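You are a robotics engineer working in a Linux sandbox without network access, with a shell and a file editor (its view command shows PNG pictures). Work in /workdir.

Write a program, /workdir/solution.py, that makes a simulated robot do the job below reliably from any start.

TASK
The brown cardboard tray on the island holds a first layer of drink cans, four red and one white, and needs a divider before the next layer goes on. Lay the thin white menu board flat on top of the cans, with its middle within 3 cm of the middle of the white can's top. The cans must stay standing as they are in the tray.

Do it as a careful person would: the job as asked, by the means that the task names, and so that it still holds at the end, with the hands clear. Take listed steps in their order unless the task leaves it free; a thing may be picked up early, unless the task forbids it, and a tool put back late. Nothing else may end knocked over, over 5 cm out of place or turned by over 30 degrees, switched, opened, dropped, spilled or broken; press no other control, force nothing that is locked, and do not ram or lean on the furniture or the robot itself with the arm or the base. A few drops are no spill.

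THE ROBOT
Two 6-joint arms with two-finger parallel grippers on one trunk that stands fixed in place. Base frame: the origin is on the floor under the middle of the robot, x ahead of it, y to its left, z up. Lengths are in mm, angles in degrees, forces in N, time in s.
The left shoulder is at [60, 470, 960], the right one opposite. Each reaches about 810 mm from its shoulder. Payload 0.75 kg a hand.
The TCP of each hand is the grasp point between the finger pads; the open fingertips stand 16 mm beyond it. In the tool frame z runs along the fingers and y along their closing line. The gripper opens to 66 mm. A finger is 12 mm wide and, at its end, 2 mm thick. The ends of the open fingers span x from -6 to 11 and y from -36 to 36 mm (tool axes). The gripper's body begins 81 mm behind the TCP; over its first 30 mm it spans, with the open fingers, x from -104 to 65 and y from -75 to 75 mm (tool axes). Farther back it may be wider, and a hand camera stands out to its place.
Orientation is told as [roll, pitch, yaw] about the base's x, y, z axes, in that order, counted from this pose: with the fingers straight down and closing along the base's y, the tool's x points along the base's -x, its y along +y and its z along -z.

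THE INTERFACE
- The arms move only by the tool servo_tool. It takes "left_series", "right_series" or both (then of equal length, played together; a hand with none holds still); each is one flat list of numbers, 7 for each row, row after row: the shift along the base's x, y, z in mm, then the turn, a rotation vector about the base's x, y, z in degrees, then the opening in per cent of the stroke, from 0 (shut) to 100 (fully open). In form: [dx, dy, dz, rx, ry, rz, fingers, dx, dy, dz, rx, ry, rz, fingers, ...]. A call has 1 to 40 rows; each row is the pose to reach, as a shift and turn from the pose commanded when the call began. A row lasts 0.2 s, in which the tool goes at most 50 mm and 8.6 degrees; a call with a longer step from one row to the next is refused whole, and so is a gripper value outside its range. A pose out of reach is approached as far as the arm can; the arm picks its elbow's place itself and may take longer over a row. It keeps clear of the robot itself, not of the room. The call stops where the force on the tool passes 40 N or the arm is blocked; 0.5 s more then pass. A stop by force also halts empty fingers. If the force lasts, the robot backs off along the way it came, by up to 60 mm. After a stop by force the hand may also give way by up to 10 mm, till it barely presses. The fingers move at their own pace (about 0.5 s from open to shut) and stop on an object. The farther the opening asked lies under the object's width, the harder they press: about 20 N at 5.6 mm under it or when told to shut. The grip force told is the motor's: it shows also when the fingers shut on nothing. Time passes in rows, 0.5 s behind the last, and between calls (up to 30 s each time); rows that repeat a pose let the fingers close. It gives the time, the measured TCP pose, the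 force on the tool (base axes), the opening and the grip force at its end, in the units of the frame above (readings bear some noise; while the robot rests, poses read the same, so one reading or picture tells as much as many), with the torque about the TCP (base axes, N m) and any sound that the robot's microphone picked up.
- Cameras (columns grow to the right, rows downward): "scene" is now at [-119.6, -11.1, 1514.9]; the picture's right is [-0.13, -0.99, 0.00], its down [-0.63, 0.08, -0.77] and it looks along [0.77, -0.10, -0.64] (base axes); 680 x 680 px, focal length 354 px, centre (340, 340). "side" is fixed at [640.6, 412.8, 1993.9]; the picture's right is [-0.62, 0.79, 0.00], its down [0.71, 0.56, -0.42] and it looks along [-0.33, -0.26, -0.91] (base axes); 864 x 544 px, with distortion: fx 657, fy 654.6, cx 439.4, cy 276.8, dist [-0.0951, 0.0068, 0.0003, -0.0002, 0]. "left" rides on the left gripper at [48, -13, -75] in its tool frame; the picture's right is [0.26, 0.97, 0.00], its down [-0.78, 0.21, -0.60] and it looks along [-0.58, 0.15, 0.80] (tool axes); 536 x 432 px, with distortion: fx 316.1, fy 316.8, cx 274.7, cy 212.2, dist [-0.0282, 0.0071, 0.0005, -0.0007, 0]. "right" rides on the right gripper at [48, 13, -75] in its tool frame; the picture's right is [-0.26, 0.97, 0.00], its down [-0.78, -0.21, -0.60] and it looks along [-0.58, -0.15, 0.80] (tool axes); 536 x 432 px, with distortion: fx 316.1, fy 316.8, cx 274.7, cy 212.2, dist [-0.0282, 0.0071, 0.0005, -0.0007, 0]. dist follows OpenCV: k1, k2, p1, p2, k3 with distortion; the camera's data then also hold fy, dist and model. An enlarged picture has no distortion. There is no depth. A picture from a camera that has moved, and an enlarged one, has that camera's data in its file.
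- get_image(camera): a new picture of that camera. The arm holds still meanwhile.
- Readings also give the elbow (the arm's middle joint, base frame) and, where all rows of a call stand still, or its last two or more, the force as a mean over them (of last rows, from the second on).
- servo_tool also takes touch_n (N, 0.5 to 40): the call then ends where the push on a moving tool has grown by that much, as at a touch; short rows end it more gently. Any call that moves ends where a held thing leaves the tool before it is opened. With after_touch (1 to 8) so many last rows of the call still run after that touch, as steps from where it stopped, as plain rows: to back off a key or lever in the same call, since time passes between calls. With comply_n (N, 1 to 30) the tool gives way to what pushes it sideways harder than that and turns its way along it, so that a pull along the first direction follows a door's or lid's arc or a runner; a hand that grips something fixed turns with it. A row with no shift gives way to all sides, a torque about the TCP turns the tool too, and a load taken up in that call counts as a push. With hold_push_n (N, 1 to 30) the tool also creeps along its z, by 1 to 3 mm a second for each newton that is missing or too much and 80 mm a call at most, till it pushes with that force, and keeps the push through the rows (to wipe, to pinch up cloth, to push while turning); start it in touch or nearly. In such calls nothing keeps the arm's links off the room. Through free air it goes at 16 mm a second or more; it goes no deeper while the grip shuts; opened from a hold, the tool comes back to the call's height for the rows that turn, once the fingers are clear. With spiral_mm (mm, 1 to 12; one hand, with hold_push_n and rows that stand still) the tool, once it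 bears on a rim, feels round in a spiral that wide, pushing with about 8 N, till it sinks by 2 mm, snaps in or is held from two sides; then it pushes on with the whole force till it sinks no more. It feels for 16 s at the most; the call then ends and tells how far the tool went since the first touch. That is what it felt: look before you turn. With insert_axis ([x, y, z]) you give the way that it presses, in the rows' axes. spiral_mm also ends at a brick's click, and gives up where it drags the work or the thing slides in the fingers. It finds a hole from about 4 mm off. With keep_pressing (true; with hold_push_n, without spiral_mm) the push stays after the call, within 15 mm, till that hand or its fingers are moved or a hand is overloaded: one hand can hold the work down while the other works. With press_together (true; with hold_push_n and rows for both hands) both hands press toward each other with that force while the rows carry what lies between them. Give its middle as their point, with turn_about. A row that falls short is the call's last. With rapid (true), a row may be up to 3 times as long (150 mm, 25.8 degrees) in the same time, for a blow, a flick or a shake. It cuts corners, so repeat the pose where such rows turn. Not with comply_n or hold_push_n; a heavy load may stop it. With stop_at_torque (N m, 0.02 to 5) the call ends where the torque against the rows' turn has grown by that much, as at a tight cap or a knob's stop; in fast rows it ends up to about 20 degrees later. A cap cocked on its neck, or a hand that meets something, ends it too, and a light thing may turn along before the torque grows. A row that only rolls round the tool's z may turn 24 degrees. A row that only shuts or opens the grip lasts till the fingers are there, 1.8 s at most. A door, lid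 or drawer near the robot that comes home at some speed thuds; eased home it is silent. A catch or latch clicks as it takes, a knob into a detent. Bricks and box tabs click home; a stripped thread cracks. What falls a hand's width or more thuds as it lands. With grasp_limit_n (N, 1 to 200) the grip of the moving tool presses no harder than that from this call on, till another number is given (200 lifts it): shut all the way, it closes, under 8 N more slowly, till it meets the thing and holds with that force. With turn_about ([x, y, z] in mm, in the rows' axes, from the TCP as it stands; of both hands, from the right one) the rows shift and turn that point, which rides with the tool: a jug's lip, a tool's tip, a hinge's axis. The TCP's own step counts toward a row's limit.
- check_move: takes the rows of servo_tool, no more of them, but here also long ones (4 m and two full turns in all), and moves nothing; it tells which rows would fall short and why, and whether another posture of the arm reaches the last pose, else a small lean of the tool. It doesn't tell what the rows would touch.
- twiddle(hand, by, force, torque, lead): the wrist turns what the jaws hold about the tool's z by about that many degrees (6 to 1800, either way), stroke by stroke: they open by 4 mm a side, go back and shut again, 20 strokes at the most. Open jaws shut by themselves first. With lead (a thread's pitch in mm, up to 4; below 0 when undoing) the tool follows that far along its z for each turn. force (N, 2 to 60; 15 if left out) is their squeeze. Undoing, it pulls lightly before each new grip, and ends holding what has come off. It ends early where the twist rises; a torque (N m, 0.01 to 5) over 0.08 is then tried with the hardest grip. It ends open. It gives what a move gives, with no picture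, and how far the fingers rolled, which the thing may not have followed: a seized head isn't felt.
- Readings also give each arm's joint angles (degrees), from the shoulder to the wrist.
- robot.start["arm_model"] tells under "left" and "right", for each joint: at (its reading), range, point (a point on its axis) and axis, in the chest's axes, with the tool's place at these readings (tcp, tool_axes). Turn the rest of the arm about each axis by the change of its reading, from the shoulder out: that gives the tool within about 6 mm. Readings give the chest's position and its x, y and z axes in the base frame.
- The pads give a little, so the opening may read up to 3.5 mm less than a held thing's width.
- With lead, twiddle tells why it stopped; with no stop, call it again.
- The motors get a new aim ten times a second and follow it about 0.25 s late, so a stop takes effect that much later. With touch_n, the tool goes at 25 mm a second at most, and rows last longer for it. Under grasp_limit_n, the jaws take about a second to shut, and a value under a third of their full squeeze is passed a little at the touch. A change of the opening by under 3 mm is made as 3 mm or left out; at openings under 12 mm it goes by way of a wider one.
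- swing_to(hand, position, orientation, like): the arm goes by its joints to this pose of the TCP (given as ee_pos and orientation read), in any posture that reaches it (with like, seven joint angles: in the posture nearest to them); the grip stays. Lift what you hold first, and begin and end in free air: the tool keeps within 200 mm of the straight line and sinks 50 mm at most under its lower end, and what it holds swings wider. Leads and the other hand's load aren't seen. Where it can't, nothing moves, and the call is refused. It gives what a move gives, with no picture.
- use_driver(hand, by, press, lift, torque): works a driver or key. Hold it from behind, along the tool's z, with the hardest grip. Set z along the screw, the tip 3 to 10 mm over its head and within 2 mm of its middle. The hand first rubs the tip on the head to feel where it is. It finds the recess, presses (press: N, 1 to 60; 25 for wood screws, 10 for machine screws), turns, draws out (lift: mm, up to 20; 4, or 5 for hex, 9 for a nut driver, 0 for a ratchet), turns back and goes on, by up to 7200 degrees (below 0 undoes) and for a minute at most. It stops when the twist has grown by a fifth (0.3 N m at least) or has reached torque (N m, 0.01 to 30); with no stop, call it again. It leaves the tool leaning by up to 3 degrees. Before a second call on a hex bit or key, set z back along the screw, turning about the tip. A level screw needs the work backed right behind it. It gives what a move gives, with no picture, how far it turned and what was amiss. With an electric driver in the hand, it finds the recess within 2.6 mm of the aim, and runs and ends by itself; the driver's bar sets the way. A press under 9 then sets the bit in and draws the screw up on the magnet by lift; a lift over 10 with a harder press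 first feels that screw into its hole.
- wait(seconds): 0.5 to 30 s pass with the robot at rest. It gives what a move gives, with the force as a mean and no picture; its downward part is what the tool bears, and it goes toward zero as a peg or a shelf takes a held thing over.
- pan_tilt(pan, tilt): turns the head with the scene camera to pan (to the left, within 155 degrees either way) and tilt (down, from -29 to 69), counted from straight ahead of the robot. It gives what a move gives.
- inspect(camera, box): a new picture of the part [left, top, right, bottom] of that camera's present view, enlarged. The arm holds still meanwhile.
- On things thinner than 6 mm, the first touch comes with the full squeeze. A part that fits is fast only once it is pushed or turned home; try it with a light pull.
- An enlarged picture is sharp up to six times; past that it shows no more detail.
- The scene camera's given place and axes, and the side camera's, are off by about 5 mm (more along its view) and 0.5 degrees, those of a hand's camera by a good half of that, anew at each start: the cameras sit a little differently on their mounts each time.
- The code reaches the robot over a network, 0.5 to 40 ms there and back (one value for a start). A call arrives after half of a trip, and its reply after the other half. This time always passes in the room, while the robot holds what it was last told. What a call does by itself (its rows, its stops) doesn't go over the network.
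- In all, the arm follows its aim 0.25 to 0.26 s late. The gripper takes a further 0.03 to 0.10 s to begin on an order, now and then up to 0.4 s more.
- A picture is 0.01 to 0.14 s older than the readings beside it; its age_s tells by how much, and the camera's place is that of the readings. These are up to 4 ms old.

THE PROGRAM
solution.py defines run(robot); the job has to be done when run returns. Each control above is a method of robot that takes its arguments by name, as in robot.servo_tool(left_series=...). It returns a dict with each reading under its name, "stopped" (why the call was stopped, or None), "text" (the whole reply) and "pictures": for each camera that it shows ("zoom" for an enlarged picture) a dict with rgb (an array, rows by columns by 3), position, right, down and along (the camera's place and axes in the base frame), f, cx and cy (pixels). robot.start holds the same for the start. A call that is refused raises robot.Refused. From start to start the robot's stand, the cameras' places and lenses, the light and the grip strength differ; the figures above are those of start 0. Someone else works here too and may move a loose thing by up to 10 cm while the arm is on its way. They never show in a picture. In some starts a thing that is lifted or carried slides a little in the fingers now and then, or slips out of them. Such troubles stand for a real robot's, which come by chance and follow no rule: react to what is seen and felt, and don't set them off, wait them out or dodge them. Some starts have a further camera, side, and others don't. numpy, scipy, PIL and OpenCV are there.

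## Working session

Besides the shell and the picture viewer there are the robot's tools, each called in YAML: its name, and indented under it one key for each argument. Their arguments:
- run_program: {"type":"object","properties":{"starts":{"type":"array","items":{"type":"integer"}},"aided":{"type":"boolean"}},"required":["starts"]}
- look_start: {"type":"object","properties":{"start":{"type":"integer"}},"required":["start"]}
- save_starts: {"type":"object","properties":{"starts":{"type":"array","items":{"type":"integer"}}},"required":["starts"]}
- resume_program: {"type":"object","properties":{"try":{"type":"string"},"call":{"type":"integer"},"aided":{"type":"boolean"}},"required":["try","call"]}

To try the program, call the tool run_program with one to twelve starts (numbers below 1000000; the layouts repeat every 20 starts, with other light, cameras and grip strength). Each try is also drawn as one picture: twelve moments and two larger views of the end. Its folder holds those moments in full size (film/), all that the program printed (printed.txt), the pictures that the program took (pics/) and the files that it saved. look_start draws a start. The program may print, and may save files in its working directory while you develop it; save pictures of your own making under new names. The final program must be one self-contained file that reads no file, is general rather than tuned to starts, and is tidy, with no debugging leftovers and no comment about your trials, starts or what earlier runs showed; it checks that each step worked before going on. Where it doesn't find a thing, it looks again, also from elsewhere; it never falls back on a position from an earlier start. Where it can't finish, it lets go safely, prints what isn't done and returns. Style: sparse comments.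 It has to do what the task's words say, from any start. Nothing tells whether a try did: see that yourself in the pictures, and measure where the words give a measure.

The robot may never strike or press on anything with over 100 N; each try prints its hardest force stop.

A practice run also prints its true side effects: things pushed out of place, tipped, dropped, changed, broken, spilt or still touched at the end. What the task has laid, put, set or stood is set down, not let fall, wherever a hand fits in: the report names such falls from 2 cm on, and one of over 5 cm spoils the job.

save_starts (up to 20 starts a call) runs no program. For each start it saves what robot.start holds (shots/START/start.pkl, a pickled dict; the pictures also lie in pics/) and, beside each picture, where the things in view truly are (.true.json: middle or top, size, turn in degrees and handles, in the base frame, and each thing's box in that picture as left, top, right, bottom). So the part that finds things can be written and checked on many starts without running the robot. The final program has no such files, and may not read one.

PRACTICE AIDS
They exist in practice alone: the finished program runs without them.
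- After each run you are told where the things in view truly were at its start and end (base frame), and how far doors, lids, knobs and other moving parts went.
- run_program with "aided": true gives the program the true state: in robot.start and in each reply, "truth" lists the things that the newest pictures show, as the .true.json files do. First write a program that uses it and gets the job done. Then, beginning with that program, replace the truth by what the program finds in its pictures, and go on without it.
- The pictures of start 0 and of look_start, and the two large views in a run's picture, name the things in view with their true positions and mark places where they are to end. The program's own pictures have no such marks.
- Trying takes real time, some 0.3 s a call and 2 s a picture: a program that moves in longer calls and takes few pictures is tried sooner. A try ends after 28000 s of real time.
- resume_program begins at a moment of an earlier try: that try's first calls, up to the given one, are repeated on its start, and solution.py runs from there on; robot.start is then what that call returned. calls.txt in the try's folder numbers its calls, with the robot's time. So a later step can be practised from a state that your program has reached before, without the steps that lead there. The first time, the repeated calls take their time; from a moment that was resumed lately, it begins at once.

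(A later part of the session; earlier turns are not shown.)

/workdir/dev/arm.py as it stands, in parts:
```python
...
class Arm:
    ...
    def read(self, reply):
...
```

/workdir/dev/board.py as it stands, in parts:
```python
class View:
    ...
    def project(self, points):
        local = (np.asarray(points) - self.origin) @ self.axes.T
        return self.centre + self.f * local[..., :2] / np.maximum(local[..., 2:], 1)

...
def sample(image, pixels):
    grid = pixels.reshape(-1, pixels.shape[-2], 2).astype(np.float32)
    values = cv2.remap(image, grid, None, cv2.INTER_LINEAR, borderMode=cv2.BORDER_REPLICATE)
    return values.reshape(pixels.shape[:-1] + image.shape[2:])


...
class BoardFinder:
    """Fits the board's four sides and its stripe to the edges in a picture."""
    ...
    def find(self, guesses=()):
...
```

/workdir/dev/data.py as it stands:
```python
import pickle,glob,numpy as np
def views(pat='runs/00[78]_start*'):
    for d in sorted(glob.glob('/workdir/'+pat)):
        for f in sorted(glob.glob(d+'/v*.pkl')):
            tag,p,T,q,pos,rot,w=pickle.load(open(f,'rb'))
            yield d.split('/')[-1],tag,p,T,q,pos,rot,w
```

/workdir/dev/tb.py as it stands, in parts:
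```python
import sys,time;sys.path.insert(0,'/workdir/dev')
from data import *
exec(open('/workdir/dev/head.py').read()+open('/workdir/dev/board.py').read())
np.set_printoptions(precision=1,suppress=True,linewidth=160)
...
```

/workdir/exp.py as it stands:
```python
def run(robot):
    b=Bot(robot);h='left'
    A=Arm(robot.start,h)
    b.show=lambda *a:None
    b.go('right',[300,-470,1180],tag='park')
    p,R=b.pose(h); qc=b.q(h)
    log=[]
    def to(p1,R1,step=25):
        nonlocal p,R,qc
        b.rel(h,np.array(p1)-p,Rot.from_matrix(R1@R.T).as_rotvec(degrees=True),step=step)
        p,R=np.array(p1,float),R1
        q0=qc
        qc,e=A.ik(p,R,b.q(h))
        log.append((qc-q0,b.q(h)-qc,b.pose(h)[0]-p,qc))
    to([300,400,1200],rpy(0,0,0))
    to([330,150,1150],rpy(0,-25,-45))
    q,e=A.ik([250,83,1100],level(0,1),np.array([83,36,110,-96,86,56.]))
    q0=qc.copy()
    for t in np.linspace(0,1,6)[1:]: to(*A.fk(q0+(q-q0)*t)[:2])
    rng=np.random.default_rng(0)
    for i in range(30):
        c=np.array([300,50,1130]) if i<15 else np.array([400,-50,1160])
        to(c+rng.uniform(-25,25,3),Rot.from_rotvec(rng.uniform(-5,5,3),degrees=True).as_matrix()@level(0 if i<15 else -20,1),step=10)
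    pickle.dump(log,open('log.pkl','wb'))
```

```bash
cd /workdir; python3 - <<'E'
import sys;sys.path.insert(0,'dev')
from data import *
from PIL import Image
ims=[]
for r,tag,p,*_ in views():
    if tag in('hover',) and r[-1] in '439' or tag=='lifted' and r[-1] in '58' or tag=='first' and r[-1] in '9':
        ims.append(Image.fromarray(p['rgb']).resize((480,480)))
W=Image.new('RGB',(480*3,480*2))
for i,m in enumerate(ims[:6]): W.paste(m,(480*(i%3),480*(i//3)))
W.save('pics/a.png')
E
```

```text
(no output)
```

View /workdir/pics/a.png

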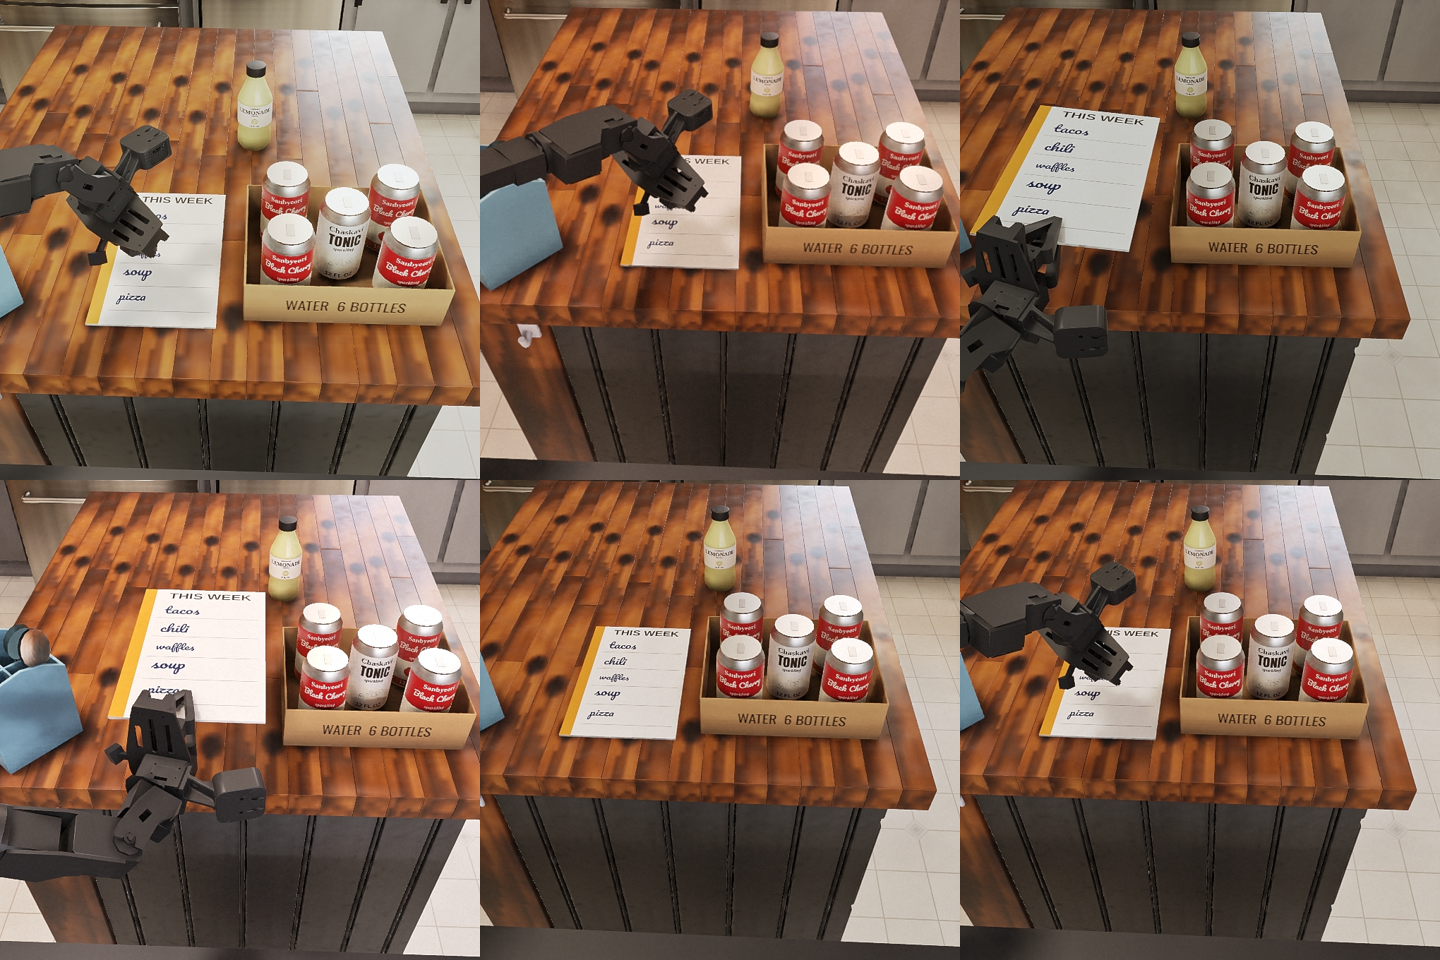

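```bash
cd /workdir; python3 - <<'E'
import sys;sys.path.insert(0,'/workdir/dev')
from data import *
exec(open('/workdir/dev/head.py').read()+open('/workdir/dev/board.py').read())
np.set_printoptions(precision=1,suppress=True,linewidth=200)
ims=[]
for r,tag,p,T,q,pos,rot,w in views():
    if tag!='first': continue
    v=View(p);b=BoardFinder(v).find();z=b.pos[2]-2
    e=b.pos[0]-210
    xs=np.arange(e-60,e+40,1.);ys=np.arange(b.pos[1]-400,b.pos[1]+150,2.)
    G=np.stack(np.meshgrid(xs,ys,[z]),-1)[:,:,0]
    im=sample(v.smooth,v.project(G))
    L=np.log(im+10)
    d=L[:,3:]-L[:,:-3]
    g=np.abs(d).sum(2)
    g2=np.abs(np.diff(L,2,axis=1)).sum(2)
    print(r,(np.median(g,0)*100).astype(int)[10:90:2])
    print(r,(np.median(d[...,2]-d[...,0],0)*100).astype(int)[10:90:2])
    ims.append(im.astype(np.uint8))
cv2.imwrite('pics/a.png',cv2.resize(np.hstack(ims),None,fx=1.5,fy=1.5)[...,::-1])
E
```

```text
007_start0 [ 2  4  3  2  2  2 13 48 61 28 14 12 16 18 15  9 10  8  7  8 11 11 12 17 60 20  8  5  4  5  5  4  4  4  4  3  4  3  4  3]
007_start0 [  0   0   0   0   0   0  -8 -41 -47 -23  -3   0  -1  -2  -1  -1   0   0   0   0   0   0   1   4  10  -3  -3   0   0  -1  -1  -1  -1  -1  -1  -1  -1  -1  -1   0]
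008_start1 [ 6  5  5  5  5  8 30 58 36 19 13 14 18 18 13 11  9  9  8 12 13 11 15 59 65 17  8  6  5  6  5  6  6  5  5  5  5  4  5  5]
008_start1 [  0   0   0   0   0  -3 -26 -41 -30  -8   0  -1  -3  -3  -3  -1   0   0   1   0   0   0  -1   5   4  -5  -2   0   0  -1  -1  -1  -1  -1  -1  -1  -1  -1   0   0]
008_start10 [ 6  5  4  3  3  3  4  4 11 46 53 32 17 12 17 20 15 10  9  7 10 14 13 16 38 17  8  5  4  4  4  3  4  3  3  3  4  3  3  3]
008_start10 [  0   0   0   0   0   0   0   0  -6 -38 -41 -23  -3  -1  -1  -2  -1   0   0   0   0   0   0   2   5  -4  -3   0   0  -1  -1  -1  -1  -1  -1  -1  -1  -1  -1   0]
008_start2 [ 5  4  4  5  5  6 18 48 49 40 20 16 21 19 16 13 10  9 10  9 14 19 25 27 15  7  5  5  5  4  4  4  3  4  4  4  4  4  4  4]
008_start2 [  0   0   0   0   0   0  -4 -37 -39 -28  -6  -4  -2  -2  -1   0   0   0   0   0   0   2   5   5   0  -2  -1  -1  -1   0  -1  -1  -1  -1  -1  -1  -1  -1   0   0]
008_start3 [ 7  9 11 10 10  9  8  4  3  4 32 76 45 22 19 25 24 13 12 10 13 18 16 50 85 12  5  3  4  4  3  3  3  3  3  3  3  3  3  3]
008_start3 [  0   1   1   1   1   0   0   0   0  -1 -27 -57 -37  -7  -2  -2  -1  -1  -1   0  -1   0   1  18  20  -3  -1  -1  -1   0  -1  -1  -1  -1  -1  -1  -1  -1   0  -1]
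008_start4 [ 4  3  3  4  5 22 48 46 23 11 14 17 18 12 12 10  9  8 11 11 12 14 49 71 15  7  5  6  5  4  5  5  4  4  5  4  4  4  3  3]
008_start4 [  0   0   0   0  -1 -17 -39 -39 -15  -2  -2  -2  -3  -2  -1   0   0   0   0   0   0  -1   5   8  -2  -2  -1  -2  -1  -1  -1  -1  -1  -1  -1  -1  -1  -1   0   0]
008_start5 [ 4  4  3  3  4 20 53 54 23 13 12 19 18 13 12  9  8  7  9 11 12 16 34 62 17  8  5  5  5  4  5  4  4  4  4  4  3  3  3  4]
008_start5 [  0   0   0   0   0 -15 -43 -42 -16  -1   0  -3  -3  -3  -2   0   0   0   0   0   1   0   4   9  -2  -2  -1  -1   0   0  -1  -1  -1  -1  -1  -1  -1  -1   0   0]
008_start6 [ 8  7  5  5  5  6  5  6 34 64 48 19 14 21 21 16 14 10  7 10 12 12 15 23 32 15  6  5  6  5  4  5  5  4  4  5  4  5  4  4]
008_start6 [  0   0   0   0   0   0   0  -2 -24 -51 -39  -7  -2  -1  -1  -1   0   0   0   0   0   0   1   3  -1  -6  -2  -1   0   0   0   0   0  -1  -1  -1  -1   0   0   0]
008_start7 [18 20 19 19 14 13 12 13 12 11 44 79 41 22 19 27 25 14 12 10 14 17 17 34 48 20  6  4  5  4  4  4  4  4  3  4  4  4  3  4]
008_start7 [  1   1   1   1   2   2   2   2   2  -1 -37 -58 -34  -5  -1  -1  -1   0   0   0   0   0   2  13  13  -6  -2   0  -1   0   0  -1  -1  -1   0  -1  -1  -1  -1   0]
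008_start8 [ 3  4  3  3  3  3 18 51 51 23 13 11 18 20 14 11 10  9  6 10 13 11 14 45 70 16  7  5  5  5  5  4  5  5  4  4  4  4  4  4]
008_start8 [  0   0   0   0   0   0 -14 -42 -40 -16  -1   0  -2  -3  -2  -1   0   0   0   0   0   0   0   6   6  -5  -2   0  -1  -1  -1  -1  -1  -1  -1  -1  -1  -1   0   0]
008_start9 [ 3  3  4 13 41 51 41 19 12 17 18 17 14 11 10  9  9  8 10 14 20 32 44 17  9  6  5  5  5  5  5  4  5  4  4  4  3  4  4  4]
008_start9 [  0   0   0  -5 -30 -41 -31  -7  -3  -2  -3  -2  -2   0   0   0   0   0   0   0   0   1   3  -1  -2  -1  -1  -1  -1  -1  -1  -1  -1  -1  -1  -1  -1  -1   0   0]
```

View /workdir/pics/a.png

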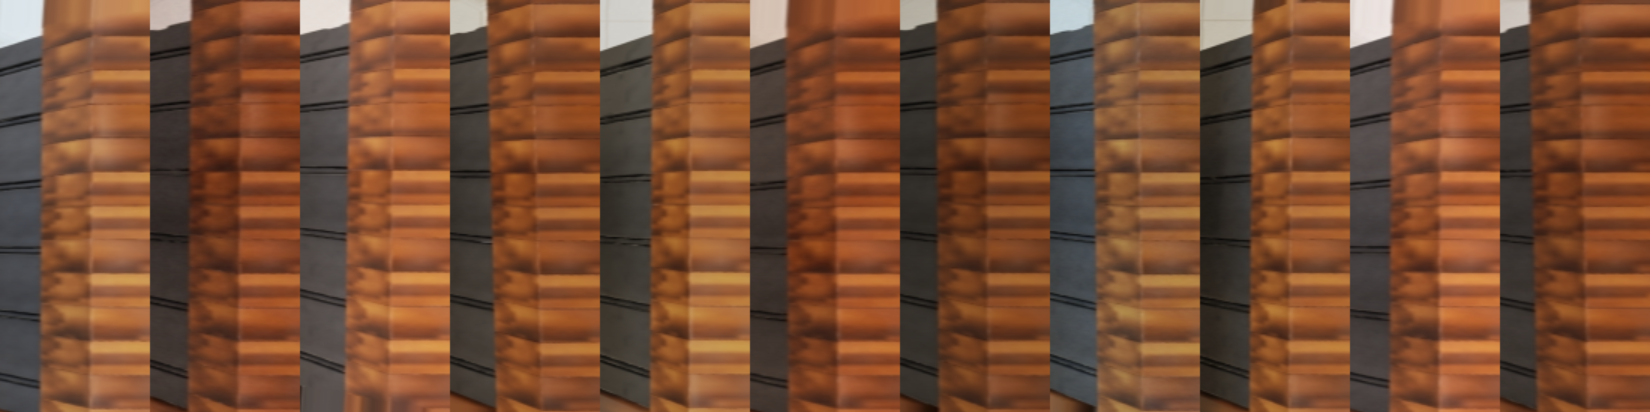

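```bash
cd /workdir && ls && ls dev runs && cat dev/head.py && cat dev/arm.py
```

```text
dev
exp.py
geo.py
kin.py
lib.py
mont.py
pics
runs
shots
solution.py
st.py
start0
summ.py
dev:
arm.py
board.py
data.py
exp.py
head.py
tb.py

runs:
002_start0
003_start0
004_start0
005_start25
005_start3
006_start0
006_start1
006_start2
006_start3
006_start4
006_start5
006_start6
006_start7
006_start8
006_start9
007_start0
008_start1
008_start10
008_start2
008_start3
008_start4
008_start5
008_start6
008_start7
008_start8
008_start9
"""Slide the menu board over the island's edge, take it by its faces and lay it on the cans."""
import itertools
from collections import namedtuple

import cv2
import numpy as np
from scipy.optimize import least_squares
from scipy.spatial.transform import Rotation

BOARD = np.array([135.0, 85.0, 2.0])  # half sizes; the yellow stripe runs along +y
STRIPE = 17.0
CAN_RADIUS, LID_RADIUS, CAN_TOP, TRAY_TOP = 33.0, 27.0, 126.0, 70.0
UP = np.array([0.0, 0.0, 1.0])

Pose = namedtuple("Pose", "pos rot")


class Trouble(Exception):
    pass


def turn(vector):
    return Rotation.from_rotvec(vector, degrees=True).as_matrix()


def turn_between(a, b):
    return Rotation.from_matrix(b @ a.T).as_rotvec(degrees=True)


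def heading(yaw):
    yaw = np.radians(yaw)
    return np.stack([np.cos(yaw), np.sin(yaw), 0 * yaw], axis=-1)


def bearing(vector):
    return np.degrees(np.arctan2(vector[1], vector[0]))


def tilt(pose):
    return np.degrees(np.arccos(np.clip(pose.rot[2, 2], -1, 1)))


def apart(a, b):
    return np.linalg.norm(np.subtract(a, b)[..., :2], axis=-1)


def compose(a, b):
    return Pose(a.pos + a.rot @ b.pos, a.rot @ b.rot)


def invert(a):
    return Pose(-a.rot.T @ a.pos, a.rot.T)


def place(pose, points):
    return np.asarray(points) @ pose.rot.T + pose.pos


def shifted(pose, shift):
    return Pose(pose.pos + shift, pose.rot)


def tool_axes(roll, pitch, yaw):
    return Rotation.from_euler("xyz", [roll, pitch, yaw], degrees=True).as_matrix() @ np.diag([-1.0, 1.0, -1.0])


import pickle
import numpy as np, cv2
from scipy.spatial.transform import Rotation
np.set_printoptions(precision=1,suppress=True,linewidth=160)
UP = np.array([0.0, 0.0, 1.0])
SLACK = np.array([0.2, 1.05, 0.5, 0.25, 0.35, 0.2])
def turn(vector): return Rotation.from_rotvec(vector, degrees=True).as_matrix()
def turn_between(a, b): return Rotation.from_matrix(b @ a.T).as_rotvec(degrees=True)
def heading(yaw): return np.array([np.cos(np.radians(yaw)), np.sin(np.radians(yaw)), 0.0])
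def tool_axes(roll, pitch, yaw):
    return Rotation.from_euler("xyz", [roll, pitch, yaw], degrees=True).as_matrix() @ np.diag([-1.0, 1.0, -1.0])
def level(yaw,sgn=1):
    z=heading(yaw);y=UP*sgn;return np.c_[np.cross(y,z),y,z]
class Arm:
    def __init__(self, robot, side):
        self.robot, self.side = robot, side
        model = robot.start["arm_model"][side]
        self.used = [i for i, (low, high) in enumerate(model["range"]) if high > low]
        chest = np.array(robot.start["chest position"])
        self.zero = np.array(model["at"])[self.used]
        self.low, self.high = np.array(model["range"])[self.used].T
        self.pivots = np.array(model["point"])[self.used] + chest
        self.axes = np.array(model["axis"])[self.used]
        self.axes /= np.linalg.norm(self.axes, axis=1, keepdims=True)
        self.tool = np.array(model["tcp"]) + chest, Rotation.from_matrix(np.transpose(model["tool_axes"])).as_matrix()
        self.opening = 100.0
        self.strain = np.zeros(6)
        self.read(robot.start)
        self.aim=(self.pos,self.rot);self.log=[]
    def read(self, reply):
        self.reply=reply
        self.pos = np.array(reply[self.side + "_ee_pos"])
        self.rot = tool_axes(*reply[self.side + "_orientation"])
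        self.width = reply[self.side + "_width"]
        self.force = np.array(reply[self.side + "_contact_force"])
        told = np.array(reply[self.side + "_joint angles"])[self.used]
        exact = self.solve(self.pos, self.rot, told, 0)
        self.q = told if exact is None or np.abs(exact - told).max() > 1 else exact
    def chain(self, q):
        rot, shift, pivots, axes = np.eye(3), np.zeros(3), [], []
        for pivot, axis, own in zip(self.pivots, self.axes, turn(self.axes * (q - self.zero)[:, None])):
            pivots.append(rot @ pivot + shift)
            axes.append(rot @ axis)
            shift = shift + rot @ (pivot - own @ pivot)
            rot = rot @ own
        return rot @ self.tool[0] + shift, rot @ self.tool[1], np.array(pivots), np.array(axes)
    def solve(self, pos, rot, q, margin=3):
        for _ in range(40):
            here, axes_here, pivots, axes = self.chain(q)
            error = np.r_[pos - here, 3 * turn_between(axes_here, rot)]
            if np.linalg.norm(error) < 0.05:
                return q
            jacobian = np.c_[np.radians(np.cross(axes, here - pivots)), 3 * axes].T
            step = np.linalg.solve(jacobian.T @ jacobian + 0.01 * np.eye(6), jacobian.T @ error)
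            q = np.clip(q + step / max(1, np.abs(step).max() / 25), self.low + margin, self.high - margin)
        return None
    def line(self, pos, rot, step, q=None):
        q = self.q if q is None else q
        start, axes = self.chain(q)[:2]
        spin = turn_between(axes, rot)
        count = int(max(1, np.ceil(max(np.linalg.norm(pos - start), 5 * np.linalg.norm(spin)) / step)))
        path = []
        for part in np.arange(1, count + 1) / count:
            q = self.solve(start + part * (pos - start), turn(part * spin) @ axes, q)
            if q is None:
                return None
            path.append(q)
        return path
    def arc(self, goal, step=30, q=None):
        q = self.q if q is None else q
        for count in range(1, 300):
            path = np.linspace(q, goal, count + 1)
            if count>1 and np.abs(path[1]-path[0]).max()>step/4: continue
            poses = [self.chain(x)[:2] for x in path]
            if all(np.linalg.norm(b[0] - a[0]) <= step and 5 * np.linalg.norm(turn_between(a[1], b[1])) <= step for a, b in zip(poses, poses[1:])):
                break
        return list(path[1:])
    def follow(self, path, opening=None, **options):
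        if opening is not None: self.opening = opening
        for first in range(0, len(path), 40):
            start, strain, last = self.q, self.strain, self.q
            origin = self.chain(start + SLACK * strain)
            rows = []
            for q in path[first:first + 40]:
                strain = np.clip(strain + (q - last) / 0.3, -1, 1)
                last = q
                pos, rot = self.chain(q + SLACK * strain)[:2]
                rows += [*(pos - origin[0]), *turn_between(origin[1], rot), self.opening]
            reply = self.robot.servo_tool(**{self.side + "_series": [float(x) for x in rows]}, **options)
            self.read(reply)
            self.aim=(self.aim[0]+rows[-7:-4],turn(rows[-4:-1])@self.aim[1])
            self.log.append((start,np.array(path[first:first+40]),self.solve(*self.aim,self.q,0),self.q,self.chain(self.q)[2],self.pos,self.width,reply['stopped']))
            pickle.dump(self.log,open(self.side+'.pkl','wb'))
            self.strain = np.clip(strain + (last - self.q) / SLACK * (np.abs(self.q-start)<0.15), -1, 1)
            if reply["stopped"]:
                self.strain = np.zeros(6)
                return False
        return True
    def move(self,pos,rot=None,step=25,tag='',**kw):
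        pos=np.array(pos,float);rot=self.rot if rot is None else rot
        p=self.line(pos,rot,step)
        if p is None: raise RuntimeError('unreachable '+tag)
        ok=self.follow(p,**kw);self.show(tag,pos,rot);return ok
    def show(self,tag,pos=None,rot=None):
        l=self.reply;h=self.side
        print(tag,'t',l['time'],self.pos,'err',None if pos is None else np.r_[self.pos-pos,turn_between(rot,self.rot)],'F',self.force,'w',self.width,(l['stopped'] or '')[:90],[(t['centre'],t['yaw'],t['tilt']) for t in l.get('truth',[]) if 'menu' in t['name']],[v for k,v in l.items() if 'sound' in k or 'hear' in k])
```

```bash
cd /workdir && cat dev/exp.py && cat dev/board.py && cat dev/data.py dev/tb.py
```

```text
def run(robot):
    import sys,traceback
    sys.stdout=open('log.txt','w')
    try: run2(robot)
    except Exception: traceback.print_exc(file=sys.stdout)
    sys.stdout.flush()
def run2(robot):
    L,Rt=Arm(robot,'left'),Arm(robot,'right')
    n=[0];first={};W=np.array([t for t in robot.start['truth'] if 'soda' in t['name']][0]['centre'])
    def look(tag):
        r=robot.inspect(camera='scene',box=BOX)
        T=r['truth']
        for t in T:
            if t['name'] in('fork','spoon') or t['name']=='soda can' and t is not T[1]: continue
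            f=first.setdefault(t['name'],t)
            if 'menu' not in t['name'] and np.abs(np.subtract(f['centre'],t['centre'])).max()>4: print('MOVED',t)
        pickle.dump((tag,r['pictures']['zoom'],T,L.q,L.pos,L.rot,L.width),open('v%02d.pkl'%n[0],'wb'));n[0]+=1
        b=[t for t in T if 'menu' in t['name']][0]
        tr=([t for t in T if 'soda' in t['name']]+[t for t in robot.start['truth'] if 'soda' in t['name']])[0]
        print('LOOK',tag,b['centre'],b['yaw'],b['tilt'])
        return np.array(b['centre']),b['yaw']+90,W
    for t in robot.start['truth']:
        if 'menu' in t['name']: print('START',t['centre'],t['yaw'])
    Rt.move([300,-470,1190],tag='park');L.move([290,470,1200],tag='park',opening=0)
    robot.pan_tilt(pan=2,tilt=44)
    f=robot.start['pictures']['scene']['f'];k=f*0.43
    BOX=[int(340-k),int(340-k),int(340+k),int(340+k)]
    c,yaw,tray=look('first');edge=tray[0]-190
    for it in range(3):
        p=c+[-45,0,0]
        R=tool_axes(0,-30,np.degrees(np.arctan2(p[1]-470,p[0]-60)))
        if it==0: L.move([330,p[1]+100,1180],R,tag='a')
        L.move(p+[0,0,60],R,tag='hover')
        c2,yaw,tray=look('hover')
        if np.linalg.norm(c2-c)<5: break
        c=c2
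    L.move(p+[0,0,28],R,step=8,tag='low')
    for i in range(8):
        z=L.pos[2];L.move(L.pos-[0,0,6],R,step=3,tag='down')
        if L.pos[2]>z-2.5: break
    L.move(L.pos-[0,0,6],R,step=3,tag='press')
    d=np.array([edge-62+135-c[0],tray[1]+250-c[1],0])
    L.move(L.pos+d,R,step=10,tag='drag')
    L.move(L.pos+[0,0,60],R,step=10,tag='up')
    L.move([330,150,1080],R,tag='up')
    q=L.solve(np.array([edge-100,tray[1]+270,1040]),level(-12),np.array([83,36,110,-96,86,56.]))
    L.follow(L.arc(q),opening=80);L.show('swing')
    c,yaw,tray=look('dragged')
    G=level(yaw-12);g=c-heading(yaw)*108+[0,0,1]
    L.move(g-G[:,2]*65,G,step=15,tag='pre');L.move(g-G[:,2]*65,G,tag='pre')
    c2,yaw,tray=look('pre')
    L.move(g,G,step=10,tag='in');L.move(g,G,tag='in')
    L.follow([L.q]*4,opening=0);L.show('shut')
    look('shut')
    L.move(g+[0,0,30],G,step=8,tag='lift')
    L.move(g+[20,0,170],G,step=15,tag='lift')
    c2,yaw,tray=look('lifted')
    P=level(-22);t=np.r_[tray[:2],1050]-heading(-10)*108
    L.move(t+[0,0,35],P,step=15,tag='over');L.move(t+[0,0,35],P,tag='over')
    look('over')
    L.move(t+[0,0,8],P,step=5,tag='lower');L.move(t,P,step=3,tag='lower')
    look('down')
    L.follow([L.q]*4,opening=80);L.show('open')
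    look('open')
    L.move(t-P[:,2]*30,P,step=6,tag='back')
    L.move(t-P[:,2]*75,P,step=10,tag='back')
    look('back')
    L.move([250,250,1150],level(-22),tag='away')
    look('end')
class View:
    def __init__(self, picture):
        self.rgb = np.ascontiguousarray(picture["rgb"][..., :3])
        self.origin = np.array(picture["position"], float)
        self.axes = np.array([picture[name] for name in ("right", "down", "along")], float)
        self.f, self.centre = picture["f"], np.array([picture["cx"], picture["cy"]]) - 0.5
        self.smooth = cv2.GaussianBlur(self.rgb.astype(np.float32), (0, 0), 0.9)
        self.hue, self.saturation, self.value = cv2.split(cv2.cvtColor(self.smooth / 255, cv2.COLOR_RGB2HSV))

    def project(self, points):
        local = (np.asarray(points) - self.origin) @ self.axes.T
        return self.centre + self.f * local[..., :2] / np.maximum(local[..., 2:], 1)

    def on_level(self, pixels, z):
        rays = (np.asarray(pixels) - self.centre) / self.f @ self.axes[:2] + self.axes[2]
        return self.origin + rays * (z - self.origin[2]) / np.minimum(rays[..., 2:], -1e-3)

    def scale(self, point):
        return self.f / max((point - self.origin) @ self.axes[2], 100)


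def sample(image, pixels):
    grid = pixels.reshape(-1, pixels.shape[-2], 2).astype(np.float32)
    values = cv2.remap(image, grid, None, cv2.INTER_LINEAR, borderMode=cv2.BORDER_REPLICATE)
    return values.reshape(pixels.shape[:-1] + image.shape[2:])


def disc(size):
    return cv2.getStructuringElement(cv2.MORPH_ELLIPSE, (int(size) | 1, int(size) | 1))


def outlines(mask, least):
    found = cv2.findContours(mask.astype(np.uint8), cv2.RETR_EXTERNAL, cv2.CHAIN_APPROX_NONE)[0]
    return sorted((c[:, 0] for c in found if cv2.contourArea(c) > least), key=cv2.contourArea, reverse=True)


def nudged(pose, change):
    return Pose(pose.pos + change[:3], turn(change[3:]) @ pose.rot)


class BoardFinder:
    """Fits the board's four sides and its stripe to the edges in a picture."""

    def __init__(self, view):
        self.view = view
        blank = cv2.morphologyEx(view.rgb, cv2.MORPH_CLOSE, disc(0.007 * view.f))
        self.colour = cv2.GaussianBlur(blank.astype(np.float32), (0, 0), 0.9)
        self.white = self.colour.min(axis=2)

    def lines(self, pose):
        x, y, z = BOARD
        eye = (self.view.origin - pose.pos) @ pose.rot
        far, near, right, left = np.where([eye[0] > x, eye[0] < -x, eye[1] < -y, eye[1] > y], -z, z)
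        inner = y - STRIPE
        ends = np.array([[[x, -y, far], [x, inner, far]], [[-x, inner, near], [-x, -y, near]],
                         [[-x, -y, right], [x, -y, right]], [[x, inner, z], [-x, inner, z]],
                         [[x, y, left], [-x, y, left]]])
        return ends[:, :1] + np.linspace(0.03, 0.97, 36)[:, None] * (ends[:, 1:] - ends[:, :1])

    def steps(self, pose, reach):
        """Edge strength across each model line: [line, point, offset]."""
        model = self.lines(pose)
        pixels = self.view.project(place(pose, model))
        along = pixels[:, -1] - pixels[:, 0]
        along /= np.linalg.norm(along, axis=1, keepdims=True)
        outward = np.c_[-along[:, 1], along[:, 0]]
        offsets = np.arange(-reach - 1, reach + 1.01, 0.5)
        grid = pixels[:, :, None] + offsets[:, None] * outward[:, None, None]
        colour = np.mean([sample(self.colour, grid + k * along[:, None, None]) for k in (-1.5, 0, 1.5)], axis=0)
        drop = colour[:, :, :-4] - colour[:, :, 4:]
        strength = np.diff(colour.min(axis=3), 0)
        strength = strength[:, :, :-4] - strength[:, :, 4:]
        strength[3] = drop[3, ..., 2] - drop[3, ..., 0]
        strength[4] = np.maximum(drop[4, ..., 1], drop[4, ..., 0] - drop[4, ..., 2])
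        return model, pixels, outward, offsets[2:-2], strength

    def refine(self, seed, reaches):
        pose = seed
        for reach in reaches:
            model, pixels, outward, offsets, strength = self.steps(pose, reach)
            crest = (strength >= np.roll(strength, 1, 2)) & (strength > np.roll(strength, -1, 2))
            crest[..., [0, -1]] = False
            votes = np.where(crest, np.clip(strength, 0, None), 0)
            votes = votes / (votes + 8)
            wide = np.maximum(votes, 0.8 * np.maximum(np.roll(votes, 1, 2), np.roll(votes, -1, 2)))
            ends = np.array(list(itertools.product(range(len(offsets)), repeat=2)))
            tracks = np.rint(ends[:, :1] + np.linspace(0, 1, 36) * (ends[:, 1:] - ends[:, :1])).astype(int)
            best = tracks[wide[:, np.arange(36), tracks].sum(axis=2).argmax(axis=1)]
            close = np.abs(np.arange(len(offsets)) - best[..., None]) <= 2
            pick = np.clip((votes * close).argmax(axis=2), 1, len(offsets) - 2)[..., None]
            weight = np.take_along_axis(votes * close, pick, 2)[..., 0]
            before, top, after = (np.take_along_axis(strength, pick + k, 2)[..., 0] for k in (-1, 0, 1))
            found = offsets[pick[..., 0]] + np.clip(0.25 * (after - before) / np.maximum(2 * top - before - after, 1e-3), -0.3, 0.3)
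            start = pose

            def misfit(change):
                moved = self.view.project(place(nudged(start, change), model)) - pixels
                return (moved * outward[:, None]).sum(axis=2) - found

            def cost(change):
                return np.r_[(misfit(change) * weight).ravel(), change[:3] / 40, change[3:] / 12]

            change = least_squares(cost, np.zeros(6), loss="soft_l1" if reach > 4 else "cauchy", f_scale=0.6, max_nfev=25).x
            pose = nudged(start, change)
        support = ((np.abs(misfit(change)) < 1) & (weight > 0.35)).mean(axis=1)
        return pose, support

    def seeds(self):
        x, y, z = BOARD
        face = np.array([[x, y - STRIPE, z], [x, -y, z], [-x, -y, z], [-x, y - STRIPE, z]])
        view, seen = self.view, []
        pale = self.white > 0.75 * self.colour.max(axis=2)
        for level in np.percentile(self.white, 99) * np.array([0.95, 0.88, 0.8, 0.7, 0.55]):
            mask = cv2.morphologyEx((pale & (self.white > level)).astype(np.uint8), cv2.MORPH_OPEN, disc(0.015 * view.f))
            for outline in outlines(mask, 0.008 * view.f ** 2)[:4]:
                quad = cv2.convexHull(outline)[:, 0].astype(float)
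                while len(quad) > 4:
                    a, b = np.roll(quad, 1, 0) - quad, np.roll(quad, -1, 0) - quad
                    quad = np.delete(quad, np.abs(a[:, 0] * b[:, 1] - a[:, 1] * b[:, 0]).argmin(), 0)
                if len(quad) < 4 or any(np.abs(np.sort(quad, 0) - np.sort(other, 0)).max() < 5 for other in seen):
                    continue
                seen.append(quad)
                for corners in (np.roll(quad, k, 0) for k in range(4)):
                    flat = view.on_level(corners, view.origin[2] - 500)
                    rough = Pose(flat.mean(axis=0), turn(UP * bearing(flat[0] + flat[1] - flat[2] - flat[3])))
                    fit = least_squares(lambda c: (view.project(place(nudged(rough, c), face)) - corners).ravel(), np.zeros(6), max_nfev=25)
                    pose = nudged(rough, fit.x)
                    if np.abs(fit.fun).max() < 15 and tilt(pose) < 75 and self.stripe(pose) > 0.1:
                        yield pose

    def stripe(self, pose):
        x, y, z = BOARD
        points = np.stack(np.meshgrid(np.linspace(-x, x, 30), np.linspace(y - STRIPE + 3, y - 3, 4), [z]), -1)[:, :, 0]
        red, green, blue = np.moveaxis(sample(self.colour, self.view.project(place(pose, points))), -1, 0)
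        return np.mean((green - blue > 0.1 * red) & (green > 0.62 * red) & (red > 0.6 * np.percentile(self.white, 99)))

    def judge(self, seed):
        pose, support = self.refine(seed, (16, 8, 4, 2))
        self.log.append((pose, support, self.stripe(pose)))
        sound = support[:4].min() >= 0.2 and support.mean() >= 0.5 and self.stripe(pose) > 0.5
        return support.mean() if sound else 0, pose

    def find(self, guesses=()):
        best, found = 0, None
        self.log = []
        for seed in itertools.chain(guesses, self.seeds()):
            score, pose = self.judge(seed)
            if score > best:
                best, found = score, pose
            if best > 0.75:
                break
        return found


import pickle,glob,numpy as np
def views(pat='runs/00[78]_start*'):
    for d in sorted(glob.glob('/workdir/'+pat)):
        for f in sorted(glob.glob(d+'/v*.pkl')):
            tag,p,T,q,pos,rot,w=pickle.load(open(f,'rb'))
            yield d.split('/')[-1],tag,p,T,q,pos,rot,w
import sys,time;sys.path.insert(0,'/workdir/dev')
from data import *
exec(open('/workdir/dev/head.py').read()+open('/workdir/dev/board.py').read())
np.set_printoptions(precision=1,suppress=True,linewidth=160)
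ref={};E={}
for r,tag,p,T,q,pos,rot,w in views():
    v=View(p);t0=time.time();F=BoardFinder(v);b=F.find()
    t=[t for t in T if 'menu' in t['name']][0]
    if b is None: print(r,tag,'NONE',[(np.round(l[1],2).tolist(),round(l[2],2)) for l in F.log]);continue
    e=b.pos-t['centre']
    if tag=='first': ref[r]=e;print(r,'first err',e,'tilt %.1f'%tilt(b))
    d=e-ref[r];ey=bearing(b.rot[:,0])-t['yaw']-90;et=tilt(b)-t['tilt']
    sup=[l[1] for l in F.log if l[0] is b][0]
    E.setdefault(tag,[]).append(np.r_[d,ey,et,time.time()-t0,sup*10])
    if np.abs(d).max()>6 or abs(et)>1.6: print(r,tag,d,'%.1f %.1f'%(ey,et),sup*10)
for k,v in E.items(): print(k,len(v),np.mean(v,0),np.std(v,0)[:5])
```

```bash
cd /workdir && cat mont.py && ls runs/008_start1 runs/008_start1/film && cat runs/008_start1/log.txt | cut -c1-200 && python3 - <<'E'
import sys;sys.path.insert(0,'dev')
from data import *
import cv2
ims=[]
for r,tag,p,T,q,pos,rot,w in views('runs/008_start1'):
    im=cv2.resize(np.ascontiguousarray(p['rgb'][...,:3]),(400,400));cv2.putText(im,tag,(5,20),0,0.7,(255,0,0),2);ims.append(im)
print(p['rgb'].shape,p['f'],list(p.keys()))
while len(ims)%4: ims.append(ims[0]*0)
cv2.imwrite('pics/a.png',np.vstack([np.hstack(ims[i:i+4]) for i in range(0,len(ims),4)])[...,::-1])
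E
```

```text
import sys
from PIL import Image,ImageDraw
fs=sys.argv[3:];nc=int(sys.argv[1]);w=int(sys.argv[2])
ims=[Image.open(f).convert('RGB') for f in fs]
ims=[i.resize((w,int(i.height*w/i.width))) for i in ims]
rows=[ims[i:i+nc] for i in range(0,len(ims),nc)]
W=Image.new('RGB',(w*nc,sum(max(i.height for i in r) for r in rows)));y=0;k=0
for r in rows:
    for j,i in enumerate(r):
        W.paste(i,(w*j,y));ImageDraw.Draw(W).text((w*j+3,y+3),'/'.join(fs[k].split('/')[-3:]),fill=(0,255,0));k+=1
    y+=max(i.height for i in r)
W.save('/workdir/pics/a.png')
runs/008_start1:
calls.txt
film
film.png
left.pkl
log.txt
pics
printed.txt
right.pkl
solution.py
v00.pkl
v01.pkl
v02.pkl
v03.pkl
v04.pkl
v05.pkl
v06.pkl
v07.pkl
v08.pkl
v09.pkl
v10.pkl

runs/008_start1/film:
00_0s.png
01_7s.png
02_12s.png
03_12s.png
04_18s.png
05_26s.png
06_31s.png
07_37s.png
08_43s.png
09_43s.png
10_49s.png
11_54s.png
START [560.0, 180.0, 922.0] -90.0
park t 1.0 [ 300.5 -470.3 1186.7] err [ 0.5 -0.3 -3.3 -0.1  0.6  0. ] F [ -8.8  -0.3 -12. ] w 66.0  [([560.0, 180.0, 922.0], -90.0, 0)] []
park t 3.3 [ 293.2  468.8 1197.4] err [ 3.2 -1.2 -2.6  0.4  0.8 -0.2] F [ -9.1  -0.2 -11.6] w 0.0  [([560.0, 180.0, 922.0], -90.0, 0)] []
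LOOK first [560.0, 180.0, 922.0] -90.0 0
a t 7.2 [ 327.4  281.2 1179.6] err [-2.6  1.2 -0.4  0.2 -0.4  0.3] F [0.6 0.8 6.8] w 0.0  [([560.0, 180.0, 922.0], -90.0, 0)] []
hover t 10.1 [510.6 180.7 973.5] err [-4.4  0.7 -8.5 -0.   0.5 -0. ] F [-13.6   7.7  -1.4] w 0.0  [([560.0, 180.0, 922.0], -90.0, 0)] []
LOOK hover [560.0, 180.0, 922.0] -90.0 0
low t 11.3 [516.1 180.9 949.6] err [ 1.1  0.9 -0.4 -0.   0.5 -0.1] F [ 1.7 -1.2  5.6] w 0.0  [([560.0, 180.0, 922.0], -90.0, 0)] []
down t 12.4 [517.2 182.3 942.9] err [ 1.1  1.4 -0.7  0.2 -0.2  0.2] F [ 2.  -1.3  5.4] w 0.0  [([560.0, 180.0, 922.0], -90.0, 0)] []
down t 13.6 [518.4 181.9 942.8] err [ 1.2 -0.4  5.9 -0.3 -0.5  0.2] F [-0.9 -0.7  9.8] w 0.0  [([561.0, 179.0, 922.0], -90.0, 0)] []
press t 14.7 [519.4 181.2 942.6] err [ 1.  -0.7  5.8 -0.7 -1.  -0.1] F [-6.   5.3  9.2] w 0.0  [([562.0, 178.0, 922.0], -90.0, 0)] []
drag t 18.0 [381.8 180.4 942.6] err [-0.6 -0.8  0.   0.1  0.3 -0.2] F [11.4 -8.4 -0.5] w 0.0  [([424.0, 178.0, 922.0], -90.0, 0)] []
up t 19.8 [380.2 180.7 998.2] err [-1.6  0.3 -4.4  0.9  1.   0.1] F [ 1.7 -0.5 -8.1] w 0.0  [([423.0, 179.0, 922.0], -90.0, 0)] []
up t 21.3 [ 332.1  148.8 1080.3] err [ 2.1 -1.2  0.3  0.3 -0.4 -0. ] F [ 1.2 -1.7 -7.3] w 0.0  [([423.0, 179.0, 922.0], -90.0, 0)] []
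swing t 25.7 [ 249.1  201.9 1038.1] err None F [  0.4 -11.9  -4.6] w 52.4  [([423.0, 179.0, 922.0], -90.0, 0)] []
LOOK dragged [423.0, 179.0, 922.0] -90.0 0
pre t 27.8 [251.1 191.4 931.1] err [-0.3 -1.1  8.1 -1.4 -0.3 -0.6] F [-0.6  7.2  7.4] w 52.4  [([423.0, 179.0, 922.0], -90.0, 0)] []
pre t 28.6 [251.9 194.2 921.8] err [ 0.5  1.7 -1.2 -0.2 -0.2  0.3] F [-0.5  5.2  7.2] w 52.4  [([423.0, 179.0, 922.0], -90.0, 0)] []
LOOK pre [423.0, 179.0, 922.0] -90.0 0
in t 30.5 [315.4 178.1 920. ] err [ 0.4 -0.9 -3.   0.1  0.2  0. ] F [-4.   7.9  6.8] w 52.4  [([423.0, 179.0, 922.0], -90.0, 0)] []
in t 31.3 [316.1 177.6 924.8] err [ 1.1 -1.4  1.8 -0.   0.   0. ] F [  1.9  -6.7 -12.1] w 52.4  [([423.0, 179.0, 922.0], -90.0, 0)] []
shut t 33.0 [315.9 177.7 925.5] err None F [ 0.9 -6.8 -3.2] w 3.3  [([423.0, 179.0, 924.0], -90.0, 1)] []
LOOK shut [423.0, 179.0, 924.0] -90.0 1
lift t 34.4 [315.7 180.6 951.2] err [ 0.7  1.6 -1.8  0.2  0.1  0. ] F [  1.2  -9.7 -12.3] w 3.3  [([422.0, 182.0, 950.0], -90.0, 0)] []
lift t 36.9 [ 335.6  178.7 1092.1] err [ 0.6 -0.3 -0.9 -0.1  0.2  0.2] F [ -1.1  -1.7 -10.9] w 3.3  [([442.0, 181.0, 1095.0], -90.0, 0)] []
LOOK lifted [442.0, 182.0, 1095.0] -90.0 0
over t 40.9 [ 434.2  -54.3 1073.4] err [  0.6  -3.1 -11.6   0.3   0.5   0.2] F [-8.2 15.4 -1. ] w 3.3  [([538.0, -70.0, 1074.0], -99.0, 1)] []
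over t 41.6 [ 435.4  -52.4 1079. ] err [ 1.8 -1.2 -6.   0.5  0.1 -0.2] F [  6.5 -20.3  -4.7] w 3.3  [([539.0, -69.0, 1081.0], -100.0, 1)] []
LOOK over [539.0, -69.0, 1081.0] -100.0 1
lower t 43.2 [ 433.5  -46.9 1063.1] err [-0.1  4.3  5.1 -0.2 -0.1  0.3] F [ 2.8 -1.7  5.7] w 3.3  [([538.0, -63.0, 1065.0], -99.0, 0)] []
lower t 44.8 [ 432.7  -51.  1048.7] err [-0.9  0.2 -1.3  0.1 -0.  -0. ] F [-5.8 16.5  1.6] w 3.3  [([536.0, -68.0, 1050.0], -100.0, 1)] []
LOOK down [536.0, -68.0, 1050.0] -100.0 1
open t 47.2 [ 432.8  -51.1 1048.7] err None F [-1.8  3.  -0.3] w 52.4  [([536.0, -68.0, 1048.0], -100.0, 0)] []
LOOK open [536.0, -68.0, 1048.0] -100.0 0
back t 48.8 [ 405.9  -42.2 1050.5] err [ 0.1 -2.2  0.5  0.7 -0.3 -0.1] F [  6.8 -17.3  -4.9] w 52.4  [([536.0, -68.0, 1048.0], -100.0, 0)] []
back t 50.3 [ 364.3  -21.9 1050.4] err [ 0.2  1.3  0.4 -0.4  0.1  0.3] F [  5.7 -16.6  -4.6] w 52.4  [([536.0, -68.0, 1048.0], -100.0, 0)] []
LOOK back [536.0, -68.0, 1048.0] -100.0 0
away t 53.5 [ 249.8  252.7 1166.2] err [-0.2  2.7 16.2 -1.3 -0.8 -0.1] F [ 4.2 -9.9  3. ] w 52.4  [([536.0, -68.0, 1048.0], -100.0, 0)] []
LOOK end [536.0, -68.0, 1048.0] -100.0 0
(680, 680, 3) 788.2 ['position', 'right', 'down', 'along', 'f', 'cx', 'cy', 'age_s', 'rgb']
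```

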